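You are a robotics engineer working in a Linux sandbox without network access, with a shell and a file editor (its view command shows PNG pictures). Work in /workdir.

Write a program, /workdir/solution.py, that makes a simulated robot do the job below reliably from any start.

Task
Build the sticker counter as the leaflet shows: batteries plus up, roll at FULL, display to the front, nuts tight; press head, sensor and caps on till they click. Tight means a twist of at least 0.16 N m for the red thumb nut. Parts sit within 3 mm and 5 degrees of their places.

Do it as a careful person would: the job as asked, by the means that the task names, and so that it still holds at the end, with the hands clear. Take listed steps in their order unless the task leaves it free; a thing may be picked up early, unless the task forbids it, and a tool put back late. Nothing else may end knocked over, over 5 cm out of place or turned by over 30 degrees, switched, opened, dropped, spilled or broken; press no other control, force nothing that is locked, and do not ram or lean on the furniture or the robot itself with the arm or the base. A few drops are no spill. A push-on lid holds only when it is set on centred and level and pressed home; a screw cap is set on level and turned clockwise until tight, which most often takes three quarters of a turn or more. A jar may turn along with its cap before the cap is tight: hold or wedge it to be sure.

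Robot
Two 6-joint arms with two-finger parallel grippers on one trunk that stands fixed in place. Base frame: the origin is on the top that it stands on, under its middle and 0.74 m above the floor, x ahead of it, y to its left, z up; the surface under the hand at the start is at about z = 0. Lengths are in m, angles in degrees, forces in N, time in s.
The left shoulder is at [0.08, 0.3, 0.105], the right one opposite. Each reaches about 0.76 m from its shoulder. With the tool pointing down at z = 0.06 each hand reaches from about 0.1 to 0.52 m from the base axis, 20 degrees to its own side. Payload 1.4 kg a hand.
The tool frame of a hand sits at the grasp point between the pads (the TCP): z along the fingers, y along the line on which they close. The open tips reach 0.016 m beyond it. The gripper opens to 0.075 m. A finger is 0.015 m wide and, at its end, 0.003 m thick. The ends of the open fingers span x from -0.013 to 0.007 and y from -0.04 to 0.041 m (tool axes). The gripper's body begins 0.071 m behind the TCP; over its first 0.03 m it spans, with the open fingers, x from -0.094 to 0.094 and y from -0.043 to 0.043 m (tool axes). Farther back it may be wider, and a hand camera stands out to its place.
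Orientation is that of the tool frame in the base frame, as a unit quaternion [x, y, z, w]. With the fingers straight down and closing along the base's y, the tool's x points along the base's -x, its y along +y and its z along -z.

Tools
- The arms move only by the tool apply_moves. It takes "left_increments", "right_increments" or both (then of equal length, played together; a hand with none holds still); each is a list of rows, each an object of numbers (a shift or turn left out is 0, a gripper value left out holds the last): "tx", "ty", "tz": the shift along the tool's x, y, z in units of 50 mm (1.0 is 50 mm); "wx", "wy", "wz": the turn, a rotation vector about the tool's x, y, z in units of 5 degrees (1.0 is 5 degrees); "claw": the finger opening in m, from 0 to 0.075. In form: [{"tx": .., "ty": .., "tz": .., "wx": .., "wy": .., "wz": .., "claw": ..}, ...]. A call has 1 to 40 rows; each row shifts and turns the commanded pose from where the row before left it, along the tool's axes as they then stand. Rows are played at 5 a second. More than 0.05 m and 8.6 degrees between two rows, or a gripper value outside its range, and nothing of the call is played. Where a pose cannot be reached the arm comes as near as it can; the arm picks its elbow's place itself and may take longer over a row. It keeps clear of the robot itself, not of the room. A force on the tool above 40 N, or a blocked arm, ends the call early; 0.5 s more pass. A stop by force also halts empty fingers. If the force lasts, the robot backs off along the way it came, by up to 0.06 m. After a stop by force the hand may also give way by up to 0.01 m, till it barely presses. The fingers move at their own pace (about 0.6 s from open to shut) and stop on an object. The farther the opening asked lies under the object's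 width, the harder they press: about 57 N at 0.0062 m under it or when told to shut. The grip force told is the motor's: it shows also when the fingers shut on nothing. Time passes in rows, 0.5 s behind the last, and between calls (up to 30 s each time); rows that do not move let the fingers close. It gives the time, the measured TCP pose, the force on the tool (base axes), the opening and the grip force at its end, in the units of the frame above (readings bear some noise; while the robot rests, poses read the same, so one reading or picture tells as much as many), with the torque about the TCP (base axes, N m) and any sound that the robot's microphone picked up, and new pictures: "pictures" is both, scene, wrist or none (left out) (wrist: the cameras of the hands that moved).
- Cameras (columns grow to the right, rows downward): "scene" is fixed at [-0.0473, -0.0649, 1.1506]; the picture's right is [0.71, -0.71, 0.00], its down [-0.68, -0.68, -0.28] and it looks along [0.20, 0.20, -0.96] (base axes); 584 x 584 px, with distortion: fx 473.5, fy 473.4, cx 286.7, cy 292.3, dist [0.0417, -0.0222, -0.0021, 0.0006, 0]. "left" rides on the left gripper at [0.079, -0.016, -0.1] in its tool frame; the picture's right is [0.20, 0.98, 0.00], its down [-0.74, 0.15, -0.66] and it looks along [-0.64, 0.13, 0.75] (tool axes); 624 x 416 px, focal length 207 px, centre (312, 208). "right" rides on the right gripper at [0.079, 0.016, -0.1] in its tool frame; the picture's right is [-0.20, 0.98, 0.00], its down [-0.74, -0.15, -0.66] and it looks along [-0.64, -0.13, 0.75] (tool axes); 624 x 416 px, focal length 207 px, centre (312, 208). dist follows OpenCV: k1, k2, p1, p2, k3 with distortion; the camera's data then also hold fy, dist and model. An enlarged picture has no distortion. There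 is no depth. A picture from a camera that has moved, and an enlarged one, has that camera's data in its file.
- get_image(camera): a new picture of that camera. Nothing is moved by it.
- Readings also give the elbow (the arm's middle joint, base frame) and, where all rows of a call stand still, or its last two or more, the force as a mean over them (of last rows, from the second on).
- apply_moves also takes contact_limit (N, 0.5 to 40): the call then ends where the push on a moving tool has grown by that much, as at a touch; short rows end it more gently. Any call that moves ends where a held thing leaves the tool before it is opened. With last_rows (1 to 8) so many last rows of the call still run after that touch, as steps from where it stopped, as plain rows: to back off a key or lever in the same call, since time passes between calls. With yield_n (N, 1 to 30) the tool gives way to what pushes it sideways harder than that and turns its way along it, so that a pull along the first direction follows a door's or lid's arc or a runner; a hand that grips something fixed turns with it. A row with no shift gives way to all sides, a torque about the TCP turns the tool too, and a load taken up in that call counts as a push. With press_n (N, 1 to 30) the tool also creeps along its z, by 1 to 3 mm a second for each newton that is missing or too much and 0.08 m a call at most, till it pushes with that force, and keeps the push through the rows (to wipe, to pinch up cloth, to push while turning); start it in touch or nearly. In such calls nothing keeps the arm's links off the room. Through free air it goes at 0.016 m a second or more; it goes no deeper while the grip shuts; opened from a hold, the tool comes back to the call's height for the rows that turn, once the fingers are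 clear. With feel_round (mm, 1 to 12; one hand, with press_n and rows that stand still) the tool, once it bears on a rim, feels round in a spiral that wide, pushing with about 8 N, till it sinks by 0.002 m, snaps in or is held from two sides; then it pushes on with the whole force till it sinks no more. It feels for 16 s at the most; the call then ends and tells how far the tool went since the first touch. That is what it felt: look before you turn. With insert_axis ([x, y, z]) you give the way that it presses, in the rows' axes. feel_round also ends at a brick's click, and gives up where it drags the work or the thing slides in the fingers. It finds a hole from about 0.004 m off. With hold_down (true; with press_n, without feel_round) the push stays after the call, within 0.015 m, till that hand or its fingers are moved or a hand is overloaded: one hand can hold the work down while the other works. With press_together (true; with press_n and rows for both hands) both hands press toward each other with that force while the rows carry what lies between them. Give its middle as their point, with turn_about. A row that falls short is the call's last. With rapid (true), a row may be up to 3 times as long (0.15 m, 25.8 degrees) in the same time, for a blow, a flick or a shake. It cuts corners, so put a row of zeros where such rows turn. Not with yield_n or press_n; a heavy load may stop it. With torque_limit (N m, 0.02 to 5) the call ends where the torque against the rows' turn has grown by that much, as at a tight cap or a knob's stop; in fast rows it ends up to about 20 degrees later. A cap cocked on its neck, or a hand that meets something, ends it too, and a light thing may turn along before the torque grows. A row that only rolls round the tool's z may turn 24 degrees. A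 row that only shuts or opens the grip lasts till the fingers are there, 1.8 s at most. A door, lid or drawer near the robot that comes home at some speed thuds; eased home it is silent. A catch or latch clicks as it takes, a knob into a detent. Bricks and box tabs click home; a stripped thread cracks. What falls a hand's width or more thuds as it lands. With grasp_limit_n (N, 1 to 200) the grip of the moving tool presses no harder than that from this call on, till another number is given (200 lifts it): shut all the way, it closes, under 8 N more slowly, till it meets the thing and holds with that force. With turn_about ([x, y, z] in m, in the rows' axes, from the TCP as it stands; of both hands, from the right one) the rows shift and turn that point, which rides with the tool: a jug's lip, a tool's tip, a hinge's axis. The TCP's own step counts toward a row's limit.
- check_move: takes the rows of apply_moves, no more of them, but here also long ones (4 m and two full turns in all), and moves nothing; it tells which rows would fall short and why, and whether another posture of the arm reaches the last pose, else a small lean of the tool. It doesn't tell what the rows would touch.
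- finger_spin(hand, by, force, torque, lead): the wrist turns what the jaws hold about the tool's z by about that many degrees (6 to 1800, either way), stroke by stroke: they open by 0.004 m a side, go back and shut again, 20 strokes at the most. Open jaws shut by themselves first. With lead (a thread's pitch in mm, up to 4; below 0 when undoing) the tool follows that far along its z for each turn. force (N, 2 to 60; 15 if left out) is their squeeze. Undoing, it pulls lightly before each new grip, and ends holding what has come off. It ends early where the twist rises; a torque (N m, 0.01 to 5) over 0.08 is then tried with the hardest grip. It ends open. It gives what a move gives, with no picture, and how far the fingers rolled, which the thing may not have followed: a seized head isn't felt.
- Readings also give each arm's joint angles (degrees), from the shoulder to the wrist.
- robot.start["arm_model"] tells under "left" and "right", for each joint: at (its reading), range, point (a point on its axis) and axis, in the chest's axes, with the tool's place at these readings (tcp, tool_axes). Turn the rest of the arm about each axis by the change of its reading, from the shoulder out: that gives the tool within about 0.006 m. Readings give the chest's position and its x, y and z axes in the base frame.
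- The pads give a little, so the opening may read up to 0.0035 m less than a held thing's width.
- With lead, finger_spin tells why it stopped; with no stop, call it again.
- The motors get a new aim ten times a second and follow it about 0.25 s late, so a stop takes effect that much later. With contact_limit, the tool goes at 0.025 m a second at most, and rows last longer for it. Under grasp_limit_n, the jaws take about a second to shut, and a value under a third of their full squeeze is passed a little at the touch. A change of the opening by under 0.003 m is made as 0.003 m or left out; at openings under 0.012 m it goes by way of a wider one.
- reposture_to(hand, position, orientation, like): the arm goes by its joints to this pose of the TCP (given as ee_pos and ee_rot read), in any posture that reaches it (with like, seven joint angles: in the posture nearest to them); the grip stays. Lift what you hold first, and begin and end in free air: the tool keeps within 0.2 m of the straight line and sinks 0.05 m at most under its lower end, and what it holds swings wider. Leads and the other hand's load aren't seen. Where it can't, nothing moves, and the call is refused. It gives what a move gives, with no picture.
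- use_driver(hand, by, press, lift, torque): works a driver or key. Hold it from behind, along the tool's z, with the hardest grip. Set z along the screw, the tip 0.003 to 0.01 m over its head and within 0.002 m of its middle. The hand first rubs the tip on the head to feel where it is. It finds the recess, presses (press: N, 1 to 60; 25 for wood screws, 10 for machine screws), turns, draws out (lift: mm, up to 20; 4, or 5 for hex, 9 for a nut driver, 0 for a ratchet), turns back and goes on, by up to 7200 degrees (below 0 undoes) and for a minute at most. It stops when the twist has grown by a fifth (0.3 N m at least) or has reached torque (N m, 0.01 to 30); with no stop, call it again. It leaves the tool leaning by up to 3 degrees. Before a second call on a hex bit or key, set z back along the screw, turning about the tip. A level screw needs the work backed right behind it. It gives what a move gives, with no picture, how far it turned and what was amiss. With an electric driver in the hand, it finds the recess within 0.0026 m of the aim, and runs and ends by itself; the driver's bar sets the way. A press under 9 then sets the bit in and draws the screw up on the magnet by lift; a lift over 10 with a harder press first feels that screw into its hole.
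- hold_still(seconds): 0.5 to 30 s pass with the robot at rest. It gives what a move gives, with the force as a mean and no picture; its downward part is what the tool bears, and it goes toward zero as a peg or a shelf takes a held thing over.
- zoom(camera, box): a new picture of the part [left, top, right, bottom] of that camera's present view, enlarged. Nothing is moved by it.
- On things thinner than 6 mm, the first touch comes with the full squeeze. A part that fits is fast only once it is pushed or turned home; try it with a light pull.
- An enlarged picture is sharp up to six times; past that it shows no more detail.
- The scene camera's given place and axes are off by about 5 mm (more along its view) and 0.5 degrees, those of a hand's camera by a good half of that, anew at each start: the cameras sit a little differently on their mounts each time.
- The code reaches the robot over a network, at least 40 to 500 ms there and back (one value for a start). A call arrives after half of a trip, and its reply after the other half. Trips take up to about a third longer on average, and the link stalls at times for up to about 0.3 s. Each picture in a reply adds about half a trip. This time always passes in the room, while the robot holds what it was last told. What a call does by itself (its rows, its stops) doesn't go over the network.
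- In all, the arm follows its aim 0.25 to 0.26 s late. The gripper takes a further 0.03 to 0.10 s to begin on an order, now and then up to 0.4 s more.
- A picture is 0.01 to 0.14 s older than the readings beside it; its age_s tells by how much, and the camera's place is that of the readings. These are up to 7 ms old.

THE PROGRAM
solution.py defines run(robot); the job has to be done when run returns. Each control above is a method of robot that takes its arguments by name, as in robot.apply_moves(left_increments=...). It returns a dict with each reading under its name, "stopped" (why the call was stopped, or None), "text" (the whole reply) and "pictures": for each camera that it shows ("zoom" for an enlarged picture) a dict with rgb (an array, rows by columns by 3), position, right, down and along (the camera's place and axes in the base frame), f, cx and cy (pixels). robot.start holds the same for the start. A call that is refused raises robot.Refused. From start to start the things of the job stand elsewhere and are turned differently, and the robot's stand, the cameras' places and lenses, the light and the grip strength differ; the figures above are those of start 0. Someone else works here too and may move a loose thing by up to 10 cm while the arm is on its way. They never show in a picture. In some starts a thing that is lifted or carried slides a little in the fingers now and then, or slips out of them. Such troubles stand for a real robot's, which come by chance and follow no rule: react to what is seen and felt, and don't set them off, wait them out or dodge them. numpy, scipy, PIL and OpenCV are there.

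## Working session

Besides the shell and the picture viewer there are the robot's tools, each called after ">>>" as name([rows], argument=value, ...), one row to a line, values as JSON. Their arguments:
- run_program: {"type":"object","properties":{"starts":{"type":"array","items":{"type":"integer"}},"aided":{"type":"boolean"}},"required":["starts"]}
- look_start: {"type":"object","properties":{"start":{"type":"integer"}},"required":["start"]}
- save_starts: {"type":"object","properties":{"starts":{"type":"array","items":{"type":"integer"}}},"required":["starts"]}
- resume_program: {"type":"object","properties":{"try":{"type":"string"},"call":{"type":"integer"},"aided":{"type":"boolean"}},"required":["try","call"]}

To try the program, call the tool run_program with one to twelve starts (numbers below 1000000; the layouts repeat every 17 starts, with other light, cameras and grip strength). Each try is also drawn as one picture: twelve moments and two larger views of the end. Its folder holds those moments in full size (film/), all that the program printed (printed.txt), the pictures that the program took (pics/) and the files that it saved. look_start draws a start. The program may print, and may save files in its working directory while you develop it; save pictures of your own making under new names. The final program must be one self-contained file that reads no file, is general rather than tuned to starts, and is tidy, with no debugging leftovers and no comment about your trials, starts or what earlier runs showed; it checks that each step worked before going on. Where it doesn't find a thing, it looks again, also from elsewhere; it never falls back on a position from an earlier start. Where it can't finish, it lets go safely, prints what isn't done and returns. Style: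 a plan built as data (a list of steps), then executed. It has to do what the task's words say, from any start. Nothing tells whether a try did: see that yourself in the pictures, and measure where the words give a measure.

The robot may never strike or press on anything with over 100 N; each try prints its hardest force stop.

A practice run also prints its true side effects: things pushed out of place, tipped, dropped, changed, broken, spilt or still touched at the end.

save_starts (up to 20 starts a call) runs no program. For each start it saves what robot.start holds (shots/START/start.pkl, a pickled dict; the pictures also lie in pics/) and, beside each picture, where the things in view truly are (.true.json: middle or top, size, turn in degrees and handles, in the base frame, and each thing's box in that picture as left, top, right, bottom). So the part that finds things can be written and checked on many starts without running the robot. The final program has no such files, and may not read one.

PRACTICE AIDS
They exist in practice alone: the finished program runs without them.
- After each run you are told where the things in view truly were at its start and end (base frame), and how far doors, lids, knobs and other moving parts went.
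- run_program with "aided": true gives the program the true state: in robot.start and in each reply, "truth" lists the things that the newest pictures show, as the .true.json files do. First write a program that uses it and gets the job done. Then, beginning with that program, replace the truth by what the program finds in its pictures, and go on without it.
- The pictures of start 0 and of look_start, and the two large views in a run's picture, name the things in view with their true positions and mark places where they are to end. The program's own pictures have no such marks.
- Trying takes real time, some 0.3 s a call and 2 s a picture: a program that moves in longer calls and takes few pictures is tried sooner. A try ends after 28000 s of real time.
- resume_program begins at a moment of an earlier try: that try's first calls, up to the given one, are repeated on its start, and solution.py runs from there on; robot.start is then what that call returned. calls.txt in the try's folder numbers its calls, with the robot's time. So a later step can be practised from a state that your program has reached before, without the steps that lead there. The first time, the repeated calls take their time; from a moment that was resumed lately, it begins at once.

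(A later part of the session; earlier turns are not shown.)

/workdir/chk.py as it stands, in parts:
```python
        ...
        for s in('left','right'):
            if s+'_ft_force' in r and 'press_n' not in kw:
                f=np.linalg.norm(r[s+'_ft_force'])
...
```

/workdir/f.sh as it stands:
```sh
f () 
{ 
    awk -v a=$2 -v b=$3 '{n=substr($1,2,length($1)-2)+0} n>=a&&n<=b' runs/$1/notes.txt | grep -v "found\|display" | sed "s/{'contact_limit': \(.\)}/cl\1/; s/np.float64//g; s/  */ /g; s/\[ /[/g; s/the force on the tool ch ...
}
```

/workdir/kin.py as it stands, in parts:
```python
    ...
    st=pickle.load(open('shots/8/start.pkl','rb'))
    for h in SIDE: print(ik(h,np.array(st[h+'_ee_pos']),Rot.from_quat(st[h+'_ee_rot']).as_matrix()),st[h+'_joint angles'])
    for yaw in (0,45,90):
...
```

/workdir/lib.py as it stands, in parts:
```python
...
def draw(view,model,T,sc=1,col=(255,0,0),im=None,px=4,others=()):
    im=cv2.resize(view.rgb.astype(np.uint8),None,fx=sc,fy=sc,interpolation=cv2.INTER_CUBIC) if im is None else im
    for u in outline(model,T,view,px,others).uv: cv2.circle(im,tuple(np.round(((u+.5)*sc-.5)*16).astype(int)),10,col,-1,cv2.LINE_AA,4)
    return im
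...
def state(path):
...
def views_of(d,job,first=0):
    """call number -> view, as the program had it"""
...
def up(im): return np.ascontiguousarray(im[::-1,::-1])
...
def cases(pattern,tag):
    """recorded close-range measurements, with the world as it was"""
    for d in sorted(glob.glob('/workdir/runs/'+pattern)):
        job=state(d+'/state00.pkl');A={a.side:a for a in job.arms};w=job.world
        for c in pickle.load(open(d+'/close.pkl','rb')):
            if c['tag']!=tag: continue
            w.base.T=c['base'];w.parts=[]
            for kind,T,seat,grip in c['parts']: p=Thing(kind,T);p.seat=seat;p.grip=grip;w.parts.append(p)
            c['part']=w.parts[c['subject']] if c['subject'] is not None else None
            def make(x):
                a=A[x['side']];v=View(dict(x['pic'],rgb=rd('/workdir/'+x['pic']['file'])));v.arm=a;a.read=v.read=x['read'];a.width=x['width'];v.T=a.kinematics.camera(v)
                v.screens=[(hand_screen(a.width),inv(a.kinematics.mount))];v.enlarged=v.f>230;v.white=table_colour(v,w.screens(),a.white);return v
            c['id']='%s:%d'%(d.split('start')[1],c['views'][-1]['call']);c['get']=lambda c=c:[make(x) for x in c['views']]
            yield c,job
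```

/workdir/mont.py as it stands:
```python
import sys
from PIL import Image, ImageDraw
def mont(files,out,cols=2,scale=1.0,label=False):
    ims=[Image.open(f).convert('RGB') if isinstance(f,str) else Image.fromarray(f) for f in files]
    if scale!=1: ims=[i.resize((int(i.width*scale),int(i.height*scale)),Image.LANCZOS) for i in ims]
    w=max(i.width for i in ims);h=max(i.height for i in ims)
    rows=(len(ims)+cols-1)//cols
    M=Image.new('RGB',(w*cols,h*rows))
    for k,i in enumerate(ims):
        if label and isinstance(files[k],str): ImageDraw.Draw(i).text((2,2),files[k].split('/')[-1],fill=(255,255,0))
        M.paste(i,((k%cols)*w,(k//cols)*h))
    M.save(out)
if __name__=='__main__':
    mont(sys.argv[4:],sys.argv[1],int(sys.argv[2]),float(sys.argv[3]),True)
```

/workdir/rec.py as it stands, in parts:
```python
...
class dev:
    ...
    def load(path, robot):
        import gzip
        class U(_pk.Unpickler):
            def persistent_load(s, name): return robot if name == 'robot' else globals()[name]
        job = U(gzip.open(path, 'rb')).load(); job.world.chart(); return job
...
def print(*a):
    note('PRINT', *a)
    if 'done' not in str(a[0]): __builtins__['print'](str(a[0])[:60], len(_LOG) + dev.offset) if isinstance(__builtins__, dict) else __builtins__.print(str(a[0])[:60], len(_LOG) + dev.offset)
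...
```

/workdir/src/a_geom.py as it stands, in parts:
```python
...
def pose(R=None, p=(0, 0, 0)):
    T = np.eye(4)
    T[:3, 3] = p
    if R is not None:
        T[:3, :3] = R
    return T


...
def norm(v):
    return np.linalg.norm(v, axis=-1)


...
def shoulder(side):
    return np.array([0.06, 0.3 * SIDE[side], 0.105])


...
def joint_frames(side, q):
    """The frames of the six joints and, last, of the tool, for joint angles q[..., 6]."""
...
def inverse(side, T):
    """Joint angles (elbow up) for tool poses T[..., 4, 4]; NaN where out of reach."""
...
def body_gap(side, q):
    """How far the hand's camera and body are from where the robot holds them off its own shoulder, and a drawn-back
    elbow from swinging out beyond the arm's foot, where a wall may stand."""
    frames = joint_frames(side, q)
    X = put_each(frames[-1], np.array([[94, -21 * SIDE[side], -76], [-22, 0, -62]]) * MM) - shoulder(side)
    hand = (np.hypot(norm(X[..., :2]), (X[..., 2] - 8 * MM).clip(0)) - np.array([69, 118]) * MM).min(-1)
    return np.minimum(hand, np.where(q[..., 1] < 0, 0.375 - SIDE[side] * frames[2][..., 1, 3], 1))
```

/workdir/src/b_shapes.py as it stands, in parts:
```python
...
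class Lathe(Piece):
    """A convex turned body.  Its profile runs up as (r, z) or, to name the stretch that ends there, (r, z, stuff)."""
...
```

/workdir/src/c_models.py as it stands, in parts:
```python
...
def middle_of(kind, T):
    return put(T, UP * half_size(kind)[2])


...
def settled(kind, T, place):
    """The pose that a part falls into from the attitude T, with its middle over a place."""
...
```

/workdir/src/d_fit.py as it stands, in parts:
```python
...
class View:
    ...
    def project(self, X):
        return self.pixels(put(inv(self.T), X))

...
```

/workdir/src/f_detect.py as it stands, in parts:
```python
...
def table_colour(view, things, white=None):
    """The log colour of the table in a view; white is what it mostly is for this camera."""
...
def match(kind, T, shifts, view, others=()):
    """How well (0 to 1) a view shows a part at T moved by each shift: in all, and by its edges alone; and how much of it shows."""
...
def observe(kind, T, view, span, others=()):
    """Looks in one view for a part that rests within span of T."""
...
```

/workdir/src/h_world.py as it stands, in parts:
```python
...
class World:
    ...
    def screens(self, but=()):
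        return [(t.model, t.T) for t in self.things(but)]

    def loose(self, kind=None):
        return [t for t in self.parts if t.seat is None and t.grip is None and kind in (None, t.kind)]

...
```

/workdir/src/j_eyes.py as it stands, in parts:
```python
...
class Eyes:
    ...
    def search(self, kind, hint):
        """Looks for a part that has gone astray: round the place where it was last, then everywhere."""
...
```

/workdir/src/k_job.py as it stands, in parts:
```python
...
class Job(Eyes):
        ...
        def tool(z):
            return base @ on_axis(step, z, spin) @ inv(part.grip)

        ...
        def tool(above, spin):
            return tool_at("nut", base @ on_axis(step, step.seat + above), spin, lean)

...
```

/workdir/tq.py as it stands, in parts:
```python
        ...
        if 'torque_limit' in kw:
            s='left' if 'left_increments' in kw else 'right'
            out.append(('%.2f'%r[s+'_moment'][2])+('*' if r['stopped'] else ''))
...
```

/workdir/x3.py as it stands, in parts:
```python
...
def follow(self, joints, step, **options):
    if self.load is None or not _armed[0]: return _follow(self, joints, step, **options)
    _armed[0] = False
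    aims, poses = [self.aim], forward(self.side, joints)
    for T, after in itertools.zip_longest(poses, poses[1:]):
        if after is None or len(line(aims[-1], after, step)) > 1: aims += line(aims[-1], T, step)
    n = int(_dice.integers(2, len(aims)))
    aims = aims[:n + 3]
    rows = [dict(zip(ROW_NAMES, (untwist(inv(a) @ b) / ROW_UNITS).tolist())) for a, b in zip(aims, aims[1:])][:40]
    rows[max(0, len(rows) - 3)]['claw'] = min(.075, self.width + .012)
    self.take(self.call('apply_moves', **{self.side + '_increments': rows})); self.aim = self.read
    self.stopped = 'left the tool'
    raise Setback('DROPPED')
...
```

View /workdir/v/a.png

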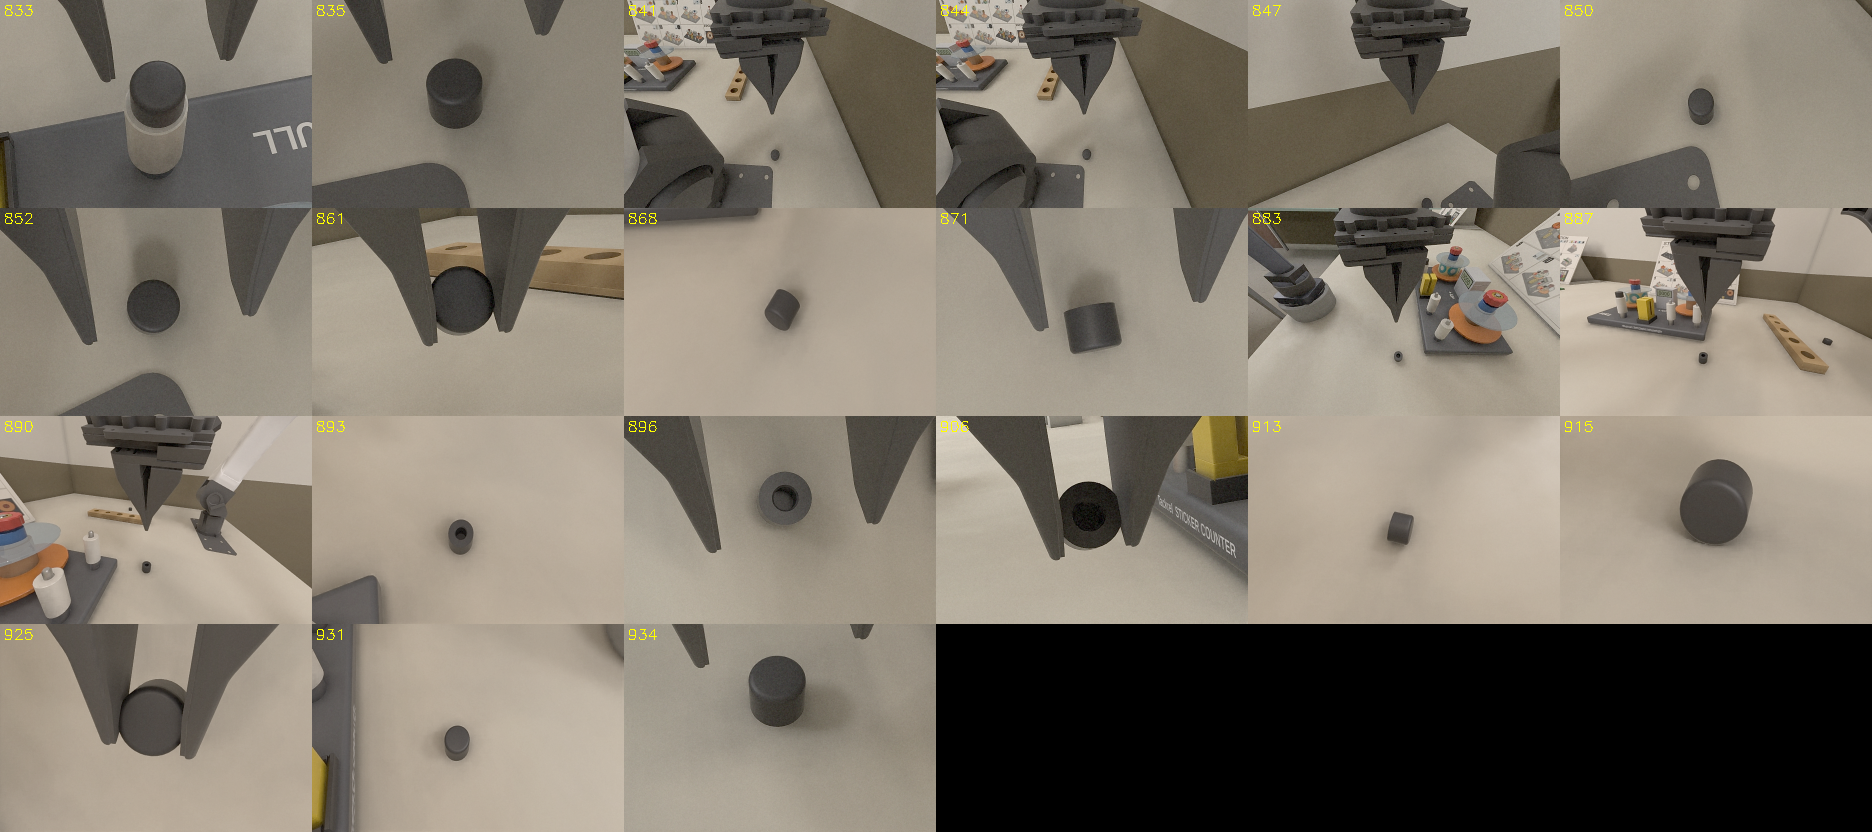

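```bash
cd /workdir; cat > t.py <<'E'
from lib import *
import re
for s,ks in((38,(600,602,603)),(39,(454,455,456,834,836,837))):
    st,log=pickle.load(open('runs/022_start%d/rec.pkl'%s,'rb'))
    for k in ks:
        n,kw,r=log[k-1];sd='left' if 'left_increments' in kw else 'right';q=np.array(r[sd+'_joint angles'])
        q6=np.array([q[0],q[1],q[3],q[4],q[5],q[6]]) if 0 else None
        T=pose(Rotation.from_quat(r[sd+'_ee_rot']).as_matrix(),r[sd+'_ee_pos']);qq=inverse(sd,T)
        X=put(T,np.array([[94,-21*SIDE[sd],-76],[-22,0,-62]])*MM)-shoulder(sd)
        print(s,k,sd,len(kw[sd+'_increments']),T[:3,3]/MM,qq/DEG,'gap %.1f'%(body_gap(sd,qq)/MM),r[sd+'_ft_force'],'\n    ',re.split(r'\bt: |left_ee_pos',r['text'])[0][:330].replace('\n',' '))
E
python3 t.py; cat > t2.py <<'E'
from lib import *
d='runs/022_start39';job=state(d+'/state00.pkl');V,log=views_of(d,job,360)
ims=[]
for k,v in V.items():
    if v.enlarged and 360<k<500:
        im=up(v.rgb);im=cv2.resize((255*(im/255.)**.7).astype(np.uint8),(312,208),interpolation=cv2.INTER_AREA);cv2.putText(im,str(k),(3,15),0,.5,(255,255,0));ims.append(im)
ims=ims[:24];ims+=[0*ims[0]]*(-len(ims)%6)
cv2.imwrite('v/a.png',np.vstack([np.hstack(ims[k:k+6]) for k in range(0,len(ims),6)])[...,::-1])
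E
python3 t2.py; . f.sh; f 022_start39 360 440 | grep -v "route\|settled\|look at" | head -24
```

```text
38 600 right 38 [ 111.2 -199.6   58.3] [ 37.98 -27.8  142.05  67.8    7.03  38.66] gap 6.4 [0.4, -1.1, -0.6] 
     
38 602 right 1 [ 110.2 -197.6   59.5] [ 38.87 -28.45 141.99  67.86   6.95  40.04] gap 6.7 [1.1, -0.2, 0.6] 
     
38 603 right 3 [ 110.4 -196.9   57.7] [ 39.04 -28.21 142.29  67.31   6.96  40.22] gap 7.3 [0.0, -0.6, -0.1] 
     
39 454 left 2 [272.8 305.5  65. ] [  4.08 -33.46 144.66  37.25  -3.81   1.82] gap 25.5 [0.4, 0.2, 0.3] 
     
39 455 left 14 [272.8 305.5  65. ] [  4.08 -33.46 144.66  37.25  -3.81   1.82] gap 25.5 [0.9, 0.6, 0.6] 
     
39 456 left 14 [272.7 305.5  64.9] [  4.09 -33.48 144.7   37.24  -3.81   1.82] gap 25.4 [0.3, 0.4, 0.8] 
     
39 834 right 33 [ 106.5 -401.3   54.4] [-52.63 -31.99 143.01  67.73   3.52 -52.25] gap 3.4 [1.5, -0.6, 0.4] 
     
39 836 right 1 [ 107.1 -400.2   55.5] [-52.1  -33.34 143.26  67.8    3.46 -51.58] gap 1.8 [-0.1, -0.2, -0.5] 
     
39 837 right 3 [ 107.1 -399.7   50.3] [-51.97 -33.28 144.43  66.56   3.45 -51.44] gap 1.2 [-0.9, -0.5, 0.9] 
     
[361] over 86.7 [0.3 -0.1] tilt [-0.5 -0. ] F [0. 0.7 -0.6] w 22.3
[362] stopped at 70.1 [0.4 -0. ] tilt [-0.4 -0.1] F [-0.3 -0.4 0.6] w 22.3
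[365] placed sup 0.77 n 223 col 0.70 [0.1 -0.6 -0.7]
[365] state 12 cpu 140 mem 309
[365] NUT 1
[365] direct 1.7 15 21
[365] chosen 1.7 left f0 -90 5 left f0 60 5 [349.6 122.1 85. ] [0. 0. 1.]
[368] hover 0 sup 0.00 [0. 0. 0.] [0. 0. 0.]
[368] PRINT nut 1: the nut is not where it was
[368] SETBACK the nut is not where it was []
[368] state 32 cpu 142 mem 309
[381] inspect nut [452.2 195.3 6.5] 0.39 -> 0.67 sup 0.56 [-0.5 -2. 0. ] [-0. -0. -1.]
[381] direct inf 14 21
[381] chosen 18.6 left f0 -150 -139 left f0 180 -121 [353.2 245.6 14. ] [-0.5 -0.9 0. ]
[383] hover 0 sup 0.46 [-0.9 2.2 -0.6] [0.2 0.2 -0. ]
[387] gripped 25.4 F [0.6 -0.9 0. ]
[390] in hand sup 0.57 n 112 [0.2 1.1 -0.2 -2.8 0.3 2.7] 14
[391] down at -3.6 askew 17
[396] inspect nut [350.1 239.9 14. ] 1.00 -> 0.68 sup 0.59 [1.8 2.7 0. ] [-0.5 -0.9 0. ]
[396] direct inf 13 21
[396] chosen 11.4 left f0 -150 -90 left f0 180 -90 [406.5 250. 14. ] [-1. 0. 0.]
[398] hover 0 sup 0.44 [-1.7 2.3 0.5] [-0.9 0.3 -0. ]
[402] gripped 26.4 F [-0.3 0.6 1.3]
[405] in hand sup 0.35 n 251 [0. -2.8 -0.2 -1. 0.3 2.3] 189
```

View /workdir/v/a.png

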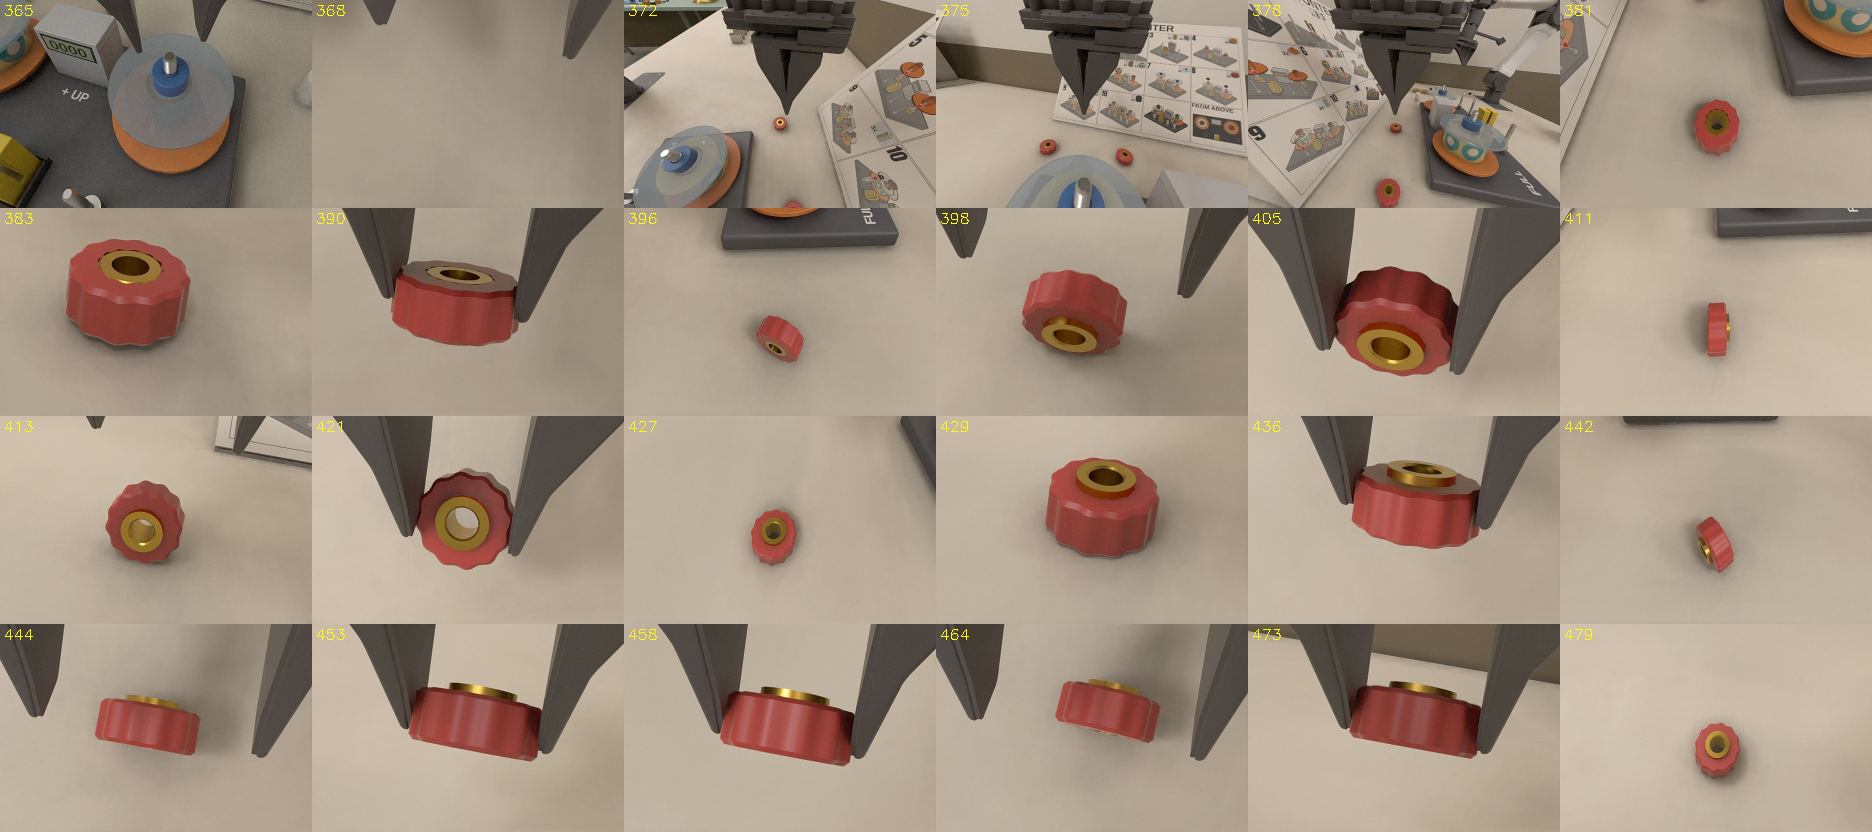

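```bash
cd /workdir; cat > t.py <<'E'
from lib import *
import re,collections
for s,ks in((38,(603,)),(39,(455,837))):
    st,log=pickle.load(open('runs/022_start%d/rec.pkl'%s,'rb'))
    for k in ks:
        r=log[k-1][2];print(s,k,[l[:420] for l in r['text'].split('\n') if not re.match(r'(left_|right_|chest|t:)',l)],[x for x in r if not re.match(r'(left_|right_|chest)',x)])
C=collections.Counter();E={}
for d in glob.glob('runs/022_*')+glob.glob('runs/019_*')+glob.glob('runs/021_*'):
    st,log=pickle.load(open(d+'/rec.pkl','rb'))
    for i,(n,kw,r) in enumerate(log):
        if n=='apply_moves' and isinstance(r,dict):
            for l in r['text'].split('\n'):
                if not re.match(r'(left_|right_|chest|t:|stopped)',l):
                    key=re.sub(r'[-\d.]+|left|right','#',l)[:130];C[key]+=1;E.setdefault(key,[]).append(d[5:].replace('_start','/')+':%d'%(i+1))
for k,n in C.most_common(14): print(n,k,E[k][:6] if n<100 else '')
E
python3 t.py; ls *.py | tr '\n' ' '
```

```text
38 603 ["right hand out of reach, approached as far as the arm can: row 1 (row 1: the arm would meet the robot's body; short by 0.008 m and 0.0 degrees)", "right joints allow a turn about the tool's z of: [0.0, -40.0]"] ['stopped', 'text', 't', 'right hand out of reach, approached as far as the arm can', "right joints allow a turn about the tool's z of", 'pictures']
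39 455 ["left hand out of reach, approached as far as the arm can: row 1 (row 1: the arm would meet the robot's body; short by 0.003 m and 0.0 degrees)", "left joints allow a turn about the tool's z of: [130.0, -130.0]"] ['stopped', 'text', 't', 'left hand out of reach, approached as far as the arm can', "left joints allow a turn about the tool's z of", 'pictures']
39 837 ["right hand out of reach, approached as far as the arm can: row 1 (row 1: the arm would meet the robot's body; short by 0.005 m and 0.0 degrees)", "right joints allow a turn about the tool's z of: [20.0, 0.0]"] ['stopped', 'text', 't', 'right hand out of reach, approached as far as the arm can', "right joints allow a turn about the tool's z of", 'pictures']
9421 # joints allow a turn about the tool's z of: [#, #] 
483 hardest press of base, trunk or arm so far: # N 
483 stops so far: # 
77 heard: snap ['022/36:124', '022/36:153', '022/36:653', '022/36:674', '022/36:698', '022/41:137']
16 # hand out of reach, approached as far as the arm can: row # (row #: the arm would meet the robot's body; short by # m and # degre ['022/36:162', '022/36:170', '022/43:193', '022/43:197', '022/43:198', '022/43:199']
9 heard: thud ['022/47:209', '022/40:124', '019/24:292', '021/11:63', '021/10:87', '021/12:63']
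1 # hand out of reach, approached as far as the arm can: row # (row #: the arm would meet the other arm; short by # m and # degrees) ['022/38:609']
1 # hand out of reach, approached as far as the arm can: row # (row #: joint # at its end (# is at the shoulder); short by # m and # ['022/39:457']
1 the # forearm leant on something, up to # N ['019/3:102']
c1.py c3.py chk.py d1.py dev.py disp.py ds.py e.py ed.py exp_head.py fake0.py fake1.py geo2.py geo5.py grab.py kin.py lib.py m1.py mont.py rec.py smoke.py solution.py st.py sv.py t.py t2.py tq.py w1.py x1.py x2.py x3.py 
```

```bash
cd /workdir; cat > t.py <<'E'
from lib import *
import re
for d in sorted(glob.glob('runs/022_*')+glob.glob('runs/021_*')):
    st,log=pickle.load(open(d+'/rec.pkl','rb'))
    for i,(n,kw,r) in enumerate(log):
        if n=='apply_moves' and isinstance(r,dict) and 'out of reach' in r['text']:
            sd='left' if 'left_increments' in kw else 'right'
            T=pose(Rotation.from_quat(r[sd+'_ee_rot']).as_matrix(),r[sd+'_ee_pos']);qq=inverse(sd,T);W=joint_frames(sd,qq)[3][:3,3]-shoulder(sd)
            m=re.search(r'as the arm can: (.*)',r['text']).group(1)
            print(d[5:].replace('_start','/'),i+1,sd[0],len(kw[sd+'_increments']),(qq/DEG).round(),'gap %.0f'%(body_gap(sd,qq)/MM),'j4 r %.0f z %.0f'%(norm(W[:2])/MM,W[2]/MM),m.replace("the arm would meet the robot's ",'')[:80])
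E
python3 t.py; grep -l check_move *.py runs/*/solution.py | head; sed -n 1,25p c3.py | cut -c1-200
```

```text
022/36 162 l 11 [ 63.   7. 126.  78.   3.   5.] gap 23 j4 r 273 z 140 row 11 (row 11: body; short by 0.004 m and 2.0 degrees)
022/36 170 l 3 [ 64.  11. 128.  72.   4.   5.] gap 13 j4 r 277 z 116 row 2 (row 2: body; short by 0.007 m and 0.0 degrees)
022/38 603 r 3 [ 39. -28. 142.  67.   7.  40.] gap 7 j4 r 143 z 187 row 1 (row 1: body; short by 0.008 m and 0.0 degrees)
022/38 609 l 20 [-90.  37.  46.  76.  28.   2.] gap 290 j4 r 415 z 300 row 10 (row 10: the arm would meet the other arm; short by 0.006 m and 4.0 degre
022/38 618 r 1 [ 32. -20. 141.  69.  11.  33.] gap 10 j4 r 169 z 176 row 1 (row 1: body; short by 0.005 m and 0.0 degrees)
022/39 452 l 13 [  4. -33. 145.  37.  -4.   2.] gap 25 j4 r 125 z 188 row 12 (row 12: body; short by 0.003 m and 6.0 degrees)
022/39 454 l 2 [  4. -33. 145.  37.  -4.   2.] gap 25 j4 r 125 z 188 row 1 (row 1: body; short by 0.001 m and 5.0 degrees)
022/39 455 l 14 [  4. -33. 145.  37.  -4.   2.] gap 25 j4 r 125 z 188 row 1 (row 1: body; short by 0.003 m and 0.0 degrees)
022/39 456 l 14 [  4. -33. 145.  37.  -4.   2.] gap 25 j4 r 124 z 187 row 3 (row 3: body; short by 0.003 m and 0.0 degrees)
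022/39 457 l 14 [  6.  11.  90.  88.  -8. -12.] gap 154 j4 r 325 z 270 row 11 (row 11: joint 4 at its end (1 is at the shoulder); short by 0.003 m and 
022/39 837 r 3 [-52. -33. 144.  67.   3. -51.] gap 1 j4 r 125 z 188 row 1 (row 1: body; short by 0.005 m and 0.0 degrees)
022/42 780 l 19 [  4. -50. 151.  30.  -0.  -1.] gap 37 j4 r 69 z 181 row 18 (row 18: body; short by 0.031 m and 0.0 degrees)
022/42 782 l 4 [  4. -50. 151.  29.  -0.  -1.] gap 38 j4 r 70 z 180 row 1 (row 1: body; short by 0.011 m and 0.0 degrees)
022/42 783 l 7 [  4. -50. 152.  29.   0.  -1.] gap 37 j4 r 69 z 179 row 1 (row 1: body; short by 0.009 m and 0.0 degrees)
022/43 193 r 3 [ 88.  45.  59.  72.   4. -76.] gap 350 j4 r 458 z 189 row 3 (row 3: body; short by 0.007 m and 0.0 degrees)
022/43 197 r 1 [ 88.  45.  58.  72.   4. -76.] gap 350 j4 r 458 z 189 row 1 (row 1: body; short by 0.003 m and 0.0 degrees)
022/43 198 r 1 [ 88.  45.  58.  72.   4. -76.] gap 350 j4 r 458 z 189 row 1 (row 1: body; short by 0.003 m and 0.0 degrees)
022/43 199 r 1 [ 88.  45.  58.  72.   4. -76.] gap 350 j4 r 458 z 189 row 1 (row 1: body; short by 0.003 m and 0.0 degrees)
x2.py
runs/018_start1/solution.py
from c1 import *
def top(views,z=0,cell=.001,x=(-.1,.7),y=(-.7,.65)):
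    xs=np.arange(*x,cell);ys=np.arange(*y,cell);X=grid(xs,ys,[z]);best=np.zeros(len(X));im=np.zeros((len(X),3))
    for v in views:
        if 'mask' not in v.memo:
            uv=grid(np.arange(0,624,2.),np.arange(0,416,2.));P=put(v.T,np.c_[(uv-v.middle)/v.f,np.ones(len(uv))]*.5);v.memo['mask']=v.shows(P).reshape(312,208).T
        Xc=put(inv(v.T),X);uv=v.pixels(Xc);ok=v.inside(uv)&(Xc[:,2]>.02);iu=(uv[ok]/2).astype(int);ok[ok]=v.memo['mask'][iu[:,1],iu[:,0]]
        w=ok*(v.T[2,3]/norm(X-v.T[:3,3]));c=v.sample(uv.reshape(len(xs),len(ys),2)).reshape(-1,3);u=w>best;im[u]=c[u];best[u]=w[u]
    return im.reshape(len(xs),len(ys),3).astype(np.uint8)
if __name__=='__main__':
    ims=[]
    for s in(15,8):
        st,K,views,th,S=calib(f'runs/006_start{s}');im=top([v[0] for v in views],x=(-.1,.6),y=(-.45,.45))
        P=lambda x,y:(int((y+.45)*1000),int((x+.1)*1000))
        for p in[(0,0),(.06,.3),(.06,-.3)]: cv2.drawMarker(im,P(*p),(255,0,0),0,40)
        for t in truth(s): cv2.drawMarker(im,P(*t['centre'][:2]),(0,0,255),0,10)
        ims.append(im[::-1,::-1].copy())
    mont(ims,'v/a.png',2,1)
```

```bash
cd /workdir; cat x2.py | head -30; python3 - <<'E'
import pickle,glob,collections,re
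st,log=pickle.load(open('runs/018_start1/rec.pkl','rb'))
C={}
for n,kw,r in log:
    if n=='check_move':
        t=r if isinstance(r,str) else r['text'];C.setdefault(re.sub(r'[-\d.]+','#',t)[:150],(t,len(list(kw.values())[0]),None if isinstance(r,str) else [k for k in r]))
for k,(t,n,keys) in list(C.items())[:7]: print(n,t[:520].replace('\n',' | '),keys,'\n')
print(len(C))
E
```

```text
def _run(robot):
    arm=Arm(robot,'left');out=[]
    arm.play(line(arm.read,pose(tool_rot(0,0),(.22,.3,.1)),.03),claw=.046)
    for d,z in itertools.product((.085,.1,.115,.135,.16),(.012,.04)):
        for yaw in (0,30,60,90,110,-30,-60,-90,-110):
            for lean in (15,0,-7,-15,-25,-35):
                T=pose(tool_rot(yaw*DEG,lean*DEG),(.06+d,.3,z))
                if joint_margin(inverse('left',T))<0: continue
                aims=line(arm.read,shifted(T,.04*UP),.02)+line(shifted(T,.04*UP),T,.02)
                rows=[dict(zip(ROW_NAMES,(untwist(inv(a)@b)/ROW_UNITS).tolist())) for a,b in zip([arm.read,*aims],aims)]
                r=robot.check_move(left_increments=rows)
                out.append((d,z,yaw,lean,len(rows),r))
    _pk.dump(out,open('chk.pkl','wb'))
8 left hand would fall short: row 2, 3, 4, 5, 6, 7, 8 (row 2: the arm would meet the robot's body; short by 0.006 m and 1.0 degrees; no clear posture reaches the last pose from here) ['stopped', 'text', 'left hand would fall short', 'pictures'] 

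8 left hand would fall short: row 3, 4, 5, 6, 7, 8 (row 3: the arm would meet the robot's body; short by 0.017 m and 0.0 degrees; no clear posture reaches the last pose from here) ['stopped', 'text', 'left hand would fall short', 'pictures'] 

8 left hand would fall short: row 4, 5, 6, 7, 8 (row 4: the arm would meet the robot's body; short by 0.018 m and 3.0 degrees; no clear posture reaches the last pose from here; it does with the tool turned by [0.0, 30.0, 0.0] degrees about the base axes) ['stopped', 'text', 'left hand would fall short', 'pictures'] 

8 left hand would fall short: row 5, 6, 7, 8 (row 5: the arm would meet the robot's body; short by 0.007 m and 3.0 degrees; no clear posture reaches the last pose from here; it does with the tool turned by [-9.0, 11.0, 6.0] degrees about the base axes) ['stopped', 'text', 'left hand would fall short', 'pictures'] 

8 left hand would fall short: row 7, 8 (row 7: the arm would meet the robot's body; short by 0.007 m and 0.0 degrees; no clear posture reaches the last pose from here; it does with the tool turned by [4.0, 14.0, 0.0] degrees about the base axes) ['stopped', 'text', 'left hand would fall short', 'pictures'] 

8 left hand would fall short: row 8 (row 8: the arm would meet the robot's body; short by 0.008 m and 0.0 degrees; no clear posture reaches the last pose from here; it does with the tool turned by [-7.0, 13.0, 0.0] degrees about the base axes) ['stopped', 'text', 'left hand would fall short', 'pictures'] 

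9 every row is in reach ['stopped', 'text', 'every row is in reach', 'pictures'] 

13
```

```bash
cd /workdir; cat > t.py <<'E'
from lib import *
import re,lib
def nut(b,h,r=13.45,top=0):
    return Kind(2,[Lathe((0,0),(4.2,0,'hole'),(6.9,0,'gold'),(6.9,b),(0,b)),Lathe((0,b),(r,b,'red'),(r,h,'red'),(6.9,h,'red'),(4.2,h,'gold'),(0,h,'hole'))],h,14)
cases=[]
d='runs/022_start39';job=state(d+'/state32.pkl');V,log=views_of(d,job,360);w=job.world;w.parts=[p for p in w.parts if not(p.kind=='nut' and p.T[1,3]>.1)]
N=open(d+'/notes.txt').read()
P={int(m.group(1)):np.array(m.group(2).split(),float)*MM for m in re.finditer(r'\[(\d+)\] +inspect nut \[([^\]]*)\]',N)}
for k,kk,inv_ in((381,381,0),(383,381,0),(427,427,1),(429,427,1),(479,479,0)):
    v=V[k];v.white=table_colour(v,w.screens(),v.arm.white);cases.append(('39:%d'%k,v,P[kk]*[1,1,0],inv_,w.screens()))
for s in (36,38,40,41,43,46):
    d='runs/022_start%d'%s;job=state(d+'/state12.pkl');V,log=views_of(d,job,job.calls);w=job.world
    k=min(k for k,v in V.items() if v.enlarged and k>job.calls);v=V[k];p=min(w.loose('nut'),key=lambda p:norm(p.T[:3,3]-v.tool[:3,3]));v.white=table_colour(v,w.screens(),v.arm.white);cases.append(('%d:%d'%(s,k),v,p.T[:3,3],0,w.screens([p])))
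ims=[]
for name,kind in (('old',KINDS['nut']),('2.5',nut(2.5,13.5)),('2/13',nut(2,13)),('2/14',nut(2,14)),('3/14',nut(3,14))):
    KINDS['nut']=kind;row=[]
    for id,v,p,inv_,o in cases:
        R=[observe('nut',settled('nut',pose(rot([f*np.pi,0,0])),p),v,.01,o) for f in (inv_,1-inv_)]
        row.append('%.2f/%.2f'%(R[0].fit.support,R[1].fit.support))
        if name=='2.5':
            im=draw(v,kind.model,R[0].fit.T,1,(0,255,0));u=v.project(middle_of('nut',R[0].fit.T));r=int(.02*v.f/norm(v.T[:3,3]-p));ims.append(up(cv2.resize(cv2.getRectSubPix(im,(2*r,2*r),(float(u[0]),float(u[1]))),(300,300))))
    print(name,' '.join(row))
ims+=[0*ims[0]]*(-len(ims)%6)
cv2.imwrite('v/a.png',np.vstack([np.hstack(ims[k:k+6]) for k in range(0,len(ims),6)])[...,::-1])
E
python3 t.py
```

```text
old 0.52/0.56 0.55/0.45 0.55/0.48 0.45/0.39 0.47/0.52 0.49/0.41 0.51/0.38 0.53/0.40 0.53/0.40 0.54/0.41 0.54/0.41
2.5 0.51/0.50 0.50/0.41 0.53/0.46 0.39/0.33 0.46/0.48 0.47/0.41 0.48/0.42 0.49/0.44 0.49/0.41 0.49/0.44 0.50/0.43
2/13 0.51/0.53 0.50/0.42 0.53/0.46 0.46/0.33 0.46/0.49 0.47/0.46 0.48/0.46 0.49/0.45 0.49/0.46 0.50/0.47 0.50/0.48
2/14 0.49/0.52 0.47/0.40 0.52/0.45 0.45/0.36 0.45/0.49 0.47/0.45 0.47/0.46 0.49/0.46 0.50/0.44 0.50/0.46 0.50/0.48
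3/14 0.52/0.47 0.50/0.40 0.51/0.46 0.36/0.33 0.46/0.48 0.47/0.38 0.48/0.40 0.49/0.42 0.49/0.41 0.49/0.42 0.50/0.42
```

View /workdir/v/a.png

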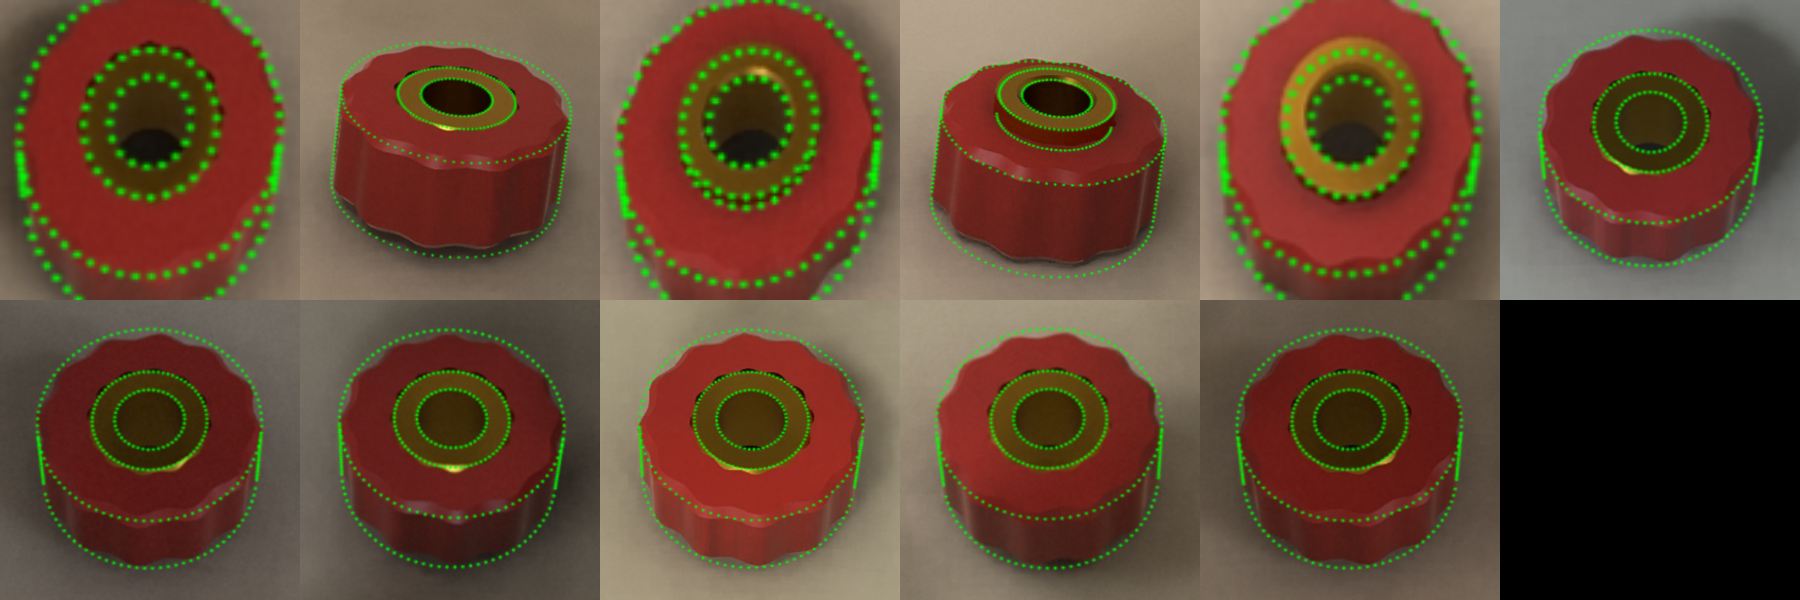

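```bash
cd /workdir; . f.sh; f 022_start39 470 500 | grep -v "route\|settled\|look at" | head -12; cat > t.py <<'E'
from lib import *
d='runs/022_start39';job=state(d+'/state00.pkl');V,log=views_of(d,job,470)
ims=[]
for k,v in V.items():
    if v.enlarged and 475<k<720:
        im=up(v.rgb);im=cv2.resize((255*(im/255.)**.7).astype(np.uint8),(468,312),interpolation=cv2.INTER_AREA);cv2.putText(im,str(k),(3,15),0,.5,(255,255,0));ims.append(im)
ims=ims[:12];ims+=[0*ims[0]]*(-len(ims)%4)
cv2.imwrite('v/a.png',np.vstack([np.hstack(ims[k:k+4]) for k in range(0,len(ims),4)])[...,::-1])
E
python3 t.py
```

```text
[470] gripped 26.4 F [-0.5 -0.4 1.3]
[473] in hand sup 0.67 n 120 [-0. 0.4 0.1 -3.1 0.1 2.6] 9
[474] down at -3.6 askew 18
[479] inspect nut [401. 300.2 6.5] 1.00 -> 0.63 sup 0.52 [0.4 1. 0. ] [0. -0. -1.]
[479] direct inf 14 21
[479] chosen 18.5 left f0 -180 -139 left f0 180 -121 [393.2 245.6 14. ] [-0.5 -0.9 0. ]
[481] hover 0 sup 0.42 [-2.3 -2.5 -1.9] [-0.1 0. -0. ]
[486] gripped 26.4 F [-0.4 0.4 0.8]
[489] in hand sup 0.47 n 125 [0.3 0.2 -0.3 -5.1 -0. 7. ] 14
[490] down at -7.0 askew 18
[495] inspect nut [389.9 241.6 14. ] 1.00 -> 0.54 sup 0.54 [2.4 0.8 0. ] [-0.5 -0.8 0. ]
[495] direct inf 10 21
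```

View /workdir/v/a.png

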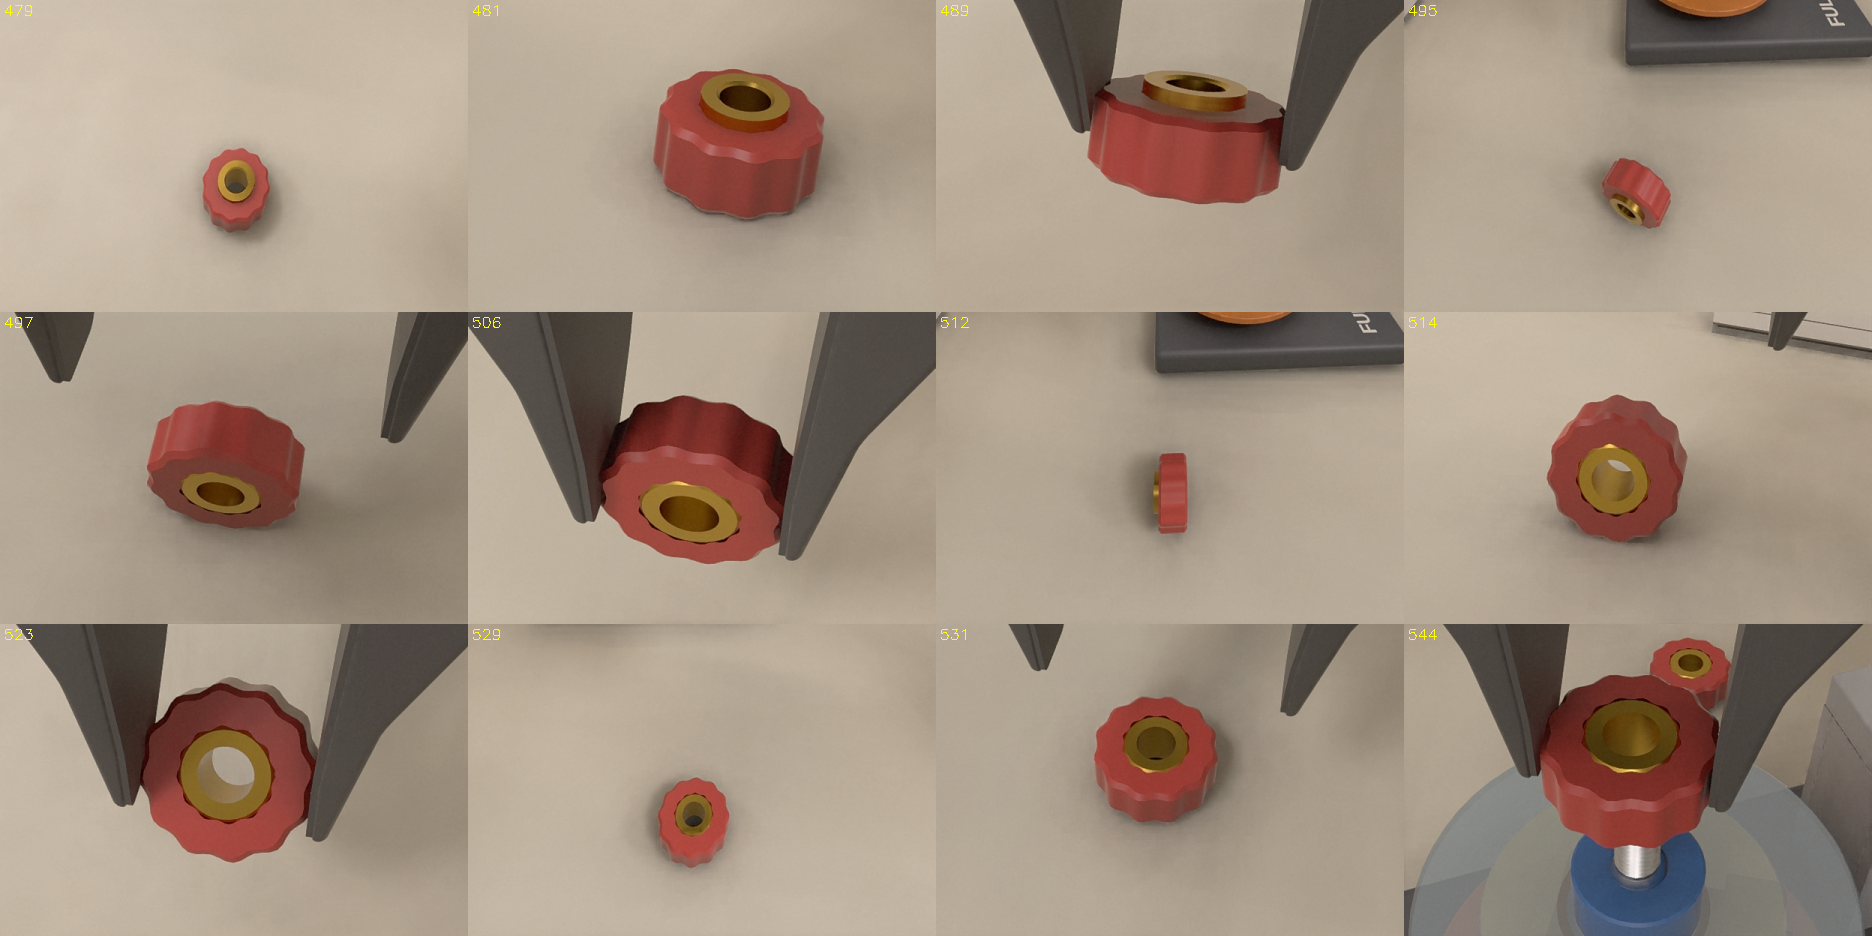

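```bash
cd /workdir; cat > t.py <<'E'
from lib import *
import re,lib
def nut(b,h,t,r=13.3):
    return Kind(2,[Lathe((0,0),(4.2,0,'hole'),(6.9,0,'gold'),(6.9,b),(0,b)),Lathe((0,b),(r,b,'red'),(r,h,'red'),(0,h,'red')),Lathe((6.9,h),(6.9,h+t),(4.2,h+t,'gold'),(0,h+t,'hole'))],h+t,14)
cases=[]
d='runs/022_start39';job=state(d+'/state32.pkl');V,log=views_of(d,job,360);w=job.world;w.parts=[p for p in w.parts if not(p.kind=='nut' and p.T[1,3]>.1)]
N=open(d+'/notes.txt').read()
P={int(m.group(1)):np.array(m.group(2).split(),float)*MM for m in re.finditer(r'\[(\d+)\] +inspect nut \[([^\]]*)\]',N)}
for k,kk,inv_ in((381,381,0),(529,529,0),(427,427,1),(479,479,1),(383,381,0),(531,529,0),(429,427,1),(481,479,1)):
    v=V[k];v.white=table_colour(v,w.screens(),v.arm.white);cases.append(('39:%d'%k,v,P[kk]*[1,1,0],inv_,w.screens()))
for s in (36,38,40):
    d='runs/022_start%d'%s;job=state(d+'/state12.pkl');V,log=views_of(d,job,job.calls);w=job.world
    k=min(k for k,v in V.items() if v.enlarged and k>job.calls);v=V[k];p=min(w.loose('nut'),key=lambda p:norm(p.T[:3,3]-v.tool[:3,3]));v.white=table_colour(v,w.screens(),v.arm.white);cases.append(('%d:%d'%(s,k),v,p.T[:3,3],0,w.screens([p])))
for par in ((2.5,12.5,.5),(2.5,12.5,.8),(3,12.5,.5),(3,13,.3),(3,13,.6),(2.3,12.3,.7,13),(2.8,12.6,.6,13),(2,12.5,.5,13)):
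    KINDS['nut']=kind=nut(*par);row=[];S=[]
    for id,v,p,inv_,o in cases:
        R=[observe('nut',settled('nut',pose(rot([f*np.pi,0,0])),p),v,.01,o) for f in (inv_,1-inv_)]
        row.append('%+.2f'%(R[0].fit.support-R[1].fit.support));S.append(R[0].fit.support)
    print(par,'%.3f'%np.mean(S),' '.join(row))
E
python3 t.py
```

```text
(2.5, 12.5, 0.5) 0.510 +0.02 +0.03 +0.08 +0.02 +0.14 +0.09 -0.01 -0.00 +0.10 +0.11 +0.11
(2.5, 12.5, 0.8) 0.516 +0.04 +0.04 +0.07 +0.01 +0.16 +0.09 +0.00 +0.00 +0.11 +0.11 +0.12
(3, 12.5, 0.5) 0.517 +0.06 +0.05 +0.06 +0.02 +0.15 +0.12 +0.01 -0.01 +0.14 +0.13 +0.13
(3, 13, 0.3) 0.500 +0.05 +0.06 +0.07 +0.02 +0.10 +0.10 -0.01 +0.00 +0.12 +0.12 +0.10
(3, 13, 0.6) 0.510 +0.07 +0.06 +0.06 +0.01 +0.15 +0.11 -0.02 +0.00 +0.12 +0.14 +0.12
(2.3, 12.3, 0.7, 13) 0.522 +0.05 +0.06 +0.09 +0.06 +0.13 +0.09 +0.01 -0.03 +0.10 +0.07 +0.09
(2.8, 12.6, 0.6, 13) 0.529 +0.09 +0.09 +0.11 +0.09 +0.11 +0.11 +0.03 +0.03 +0.10 +0.07 +0.08
(2, 12.5, 0.5, 13) 0.515 +0.03 +0.04 +0.09 +0.05 +0.10 +0.07 +0.00 -0.03 +0.08 +0.05 +0.08
```

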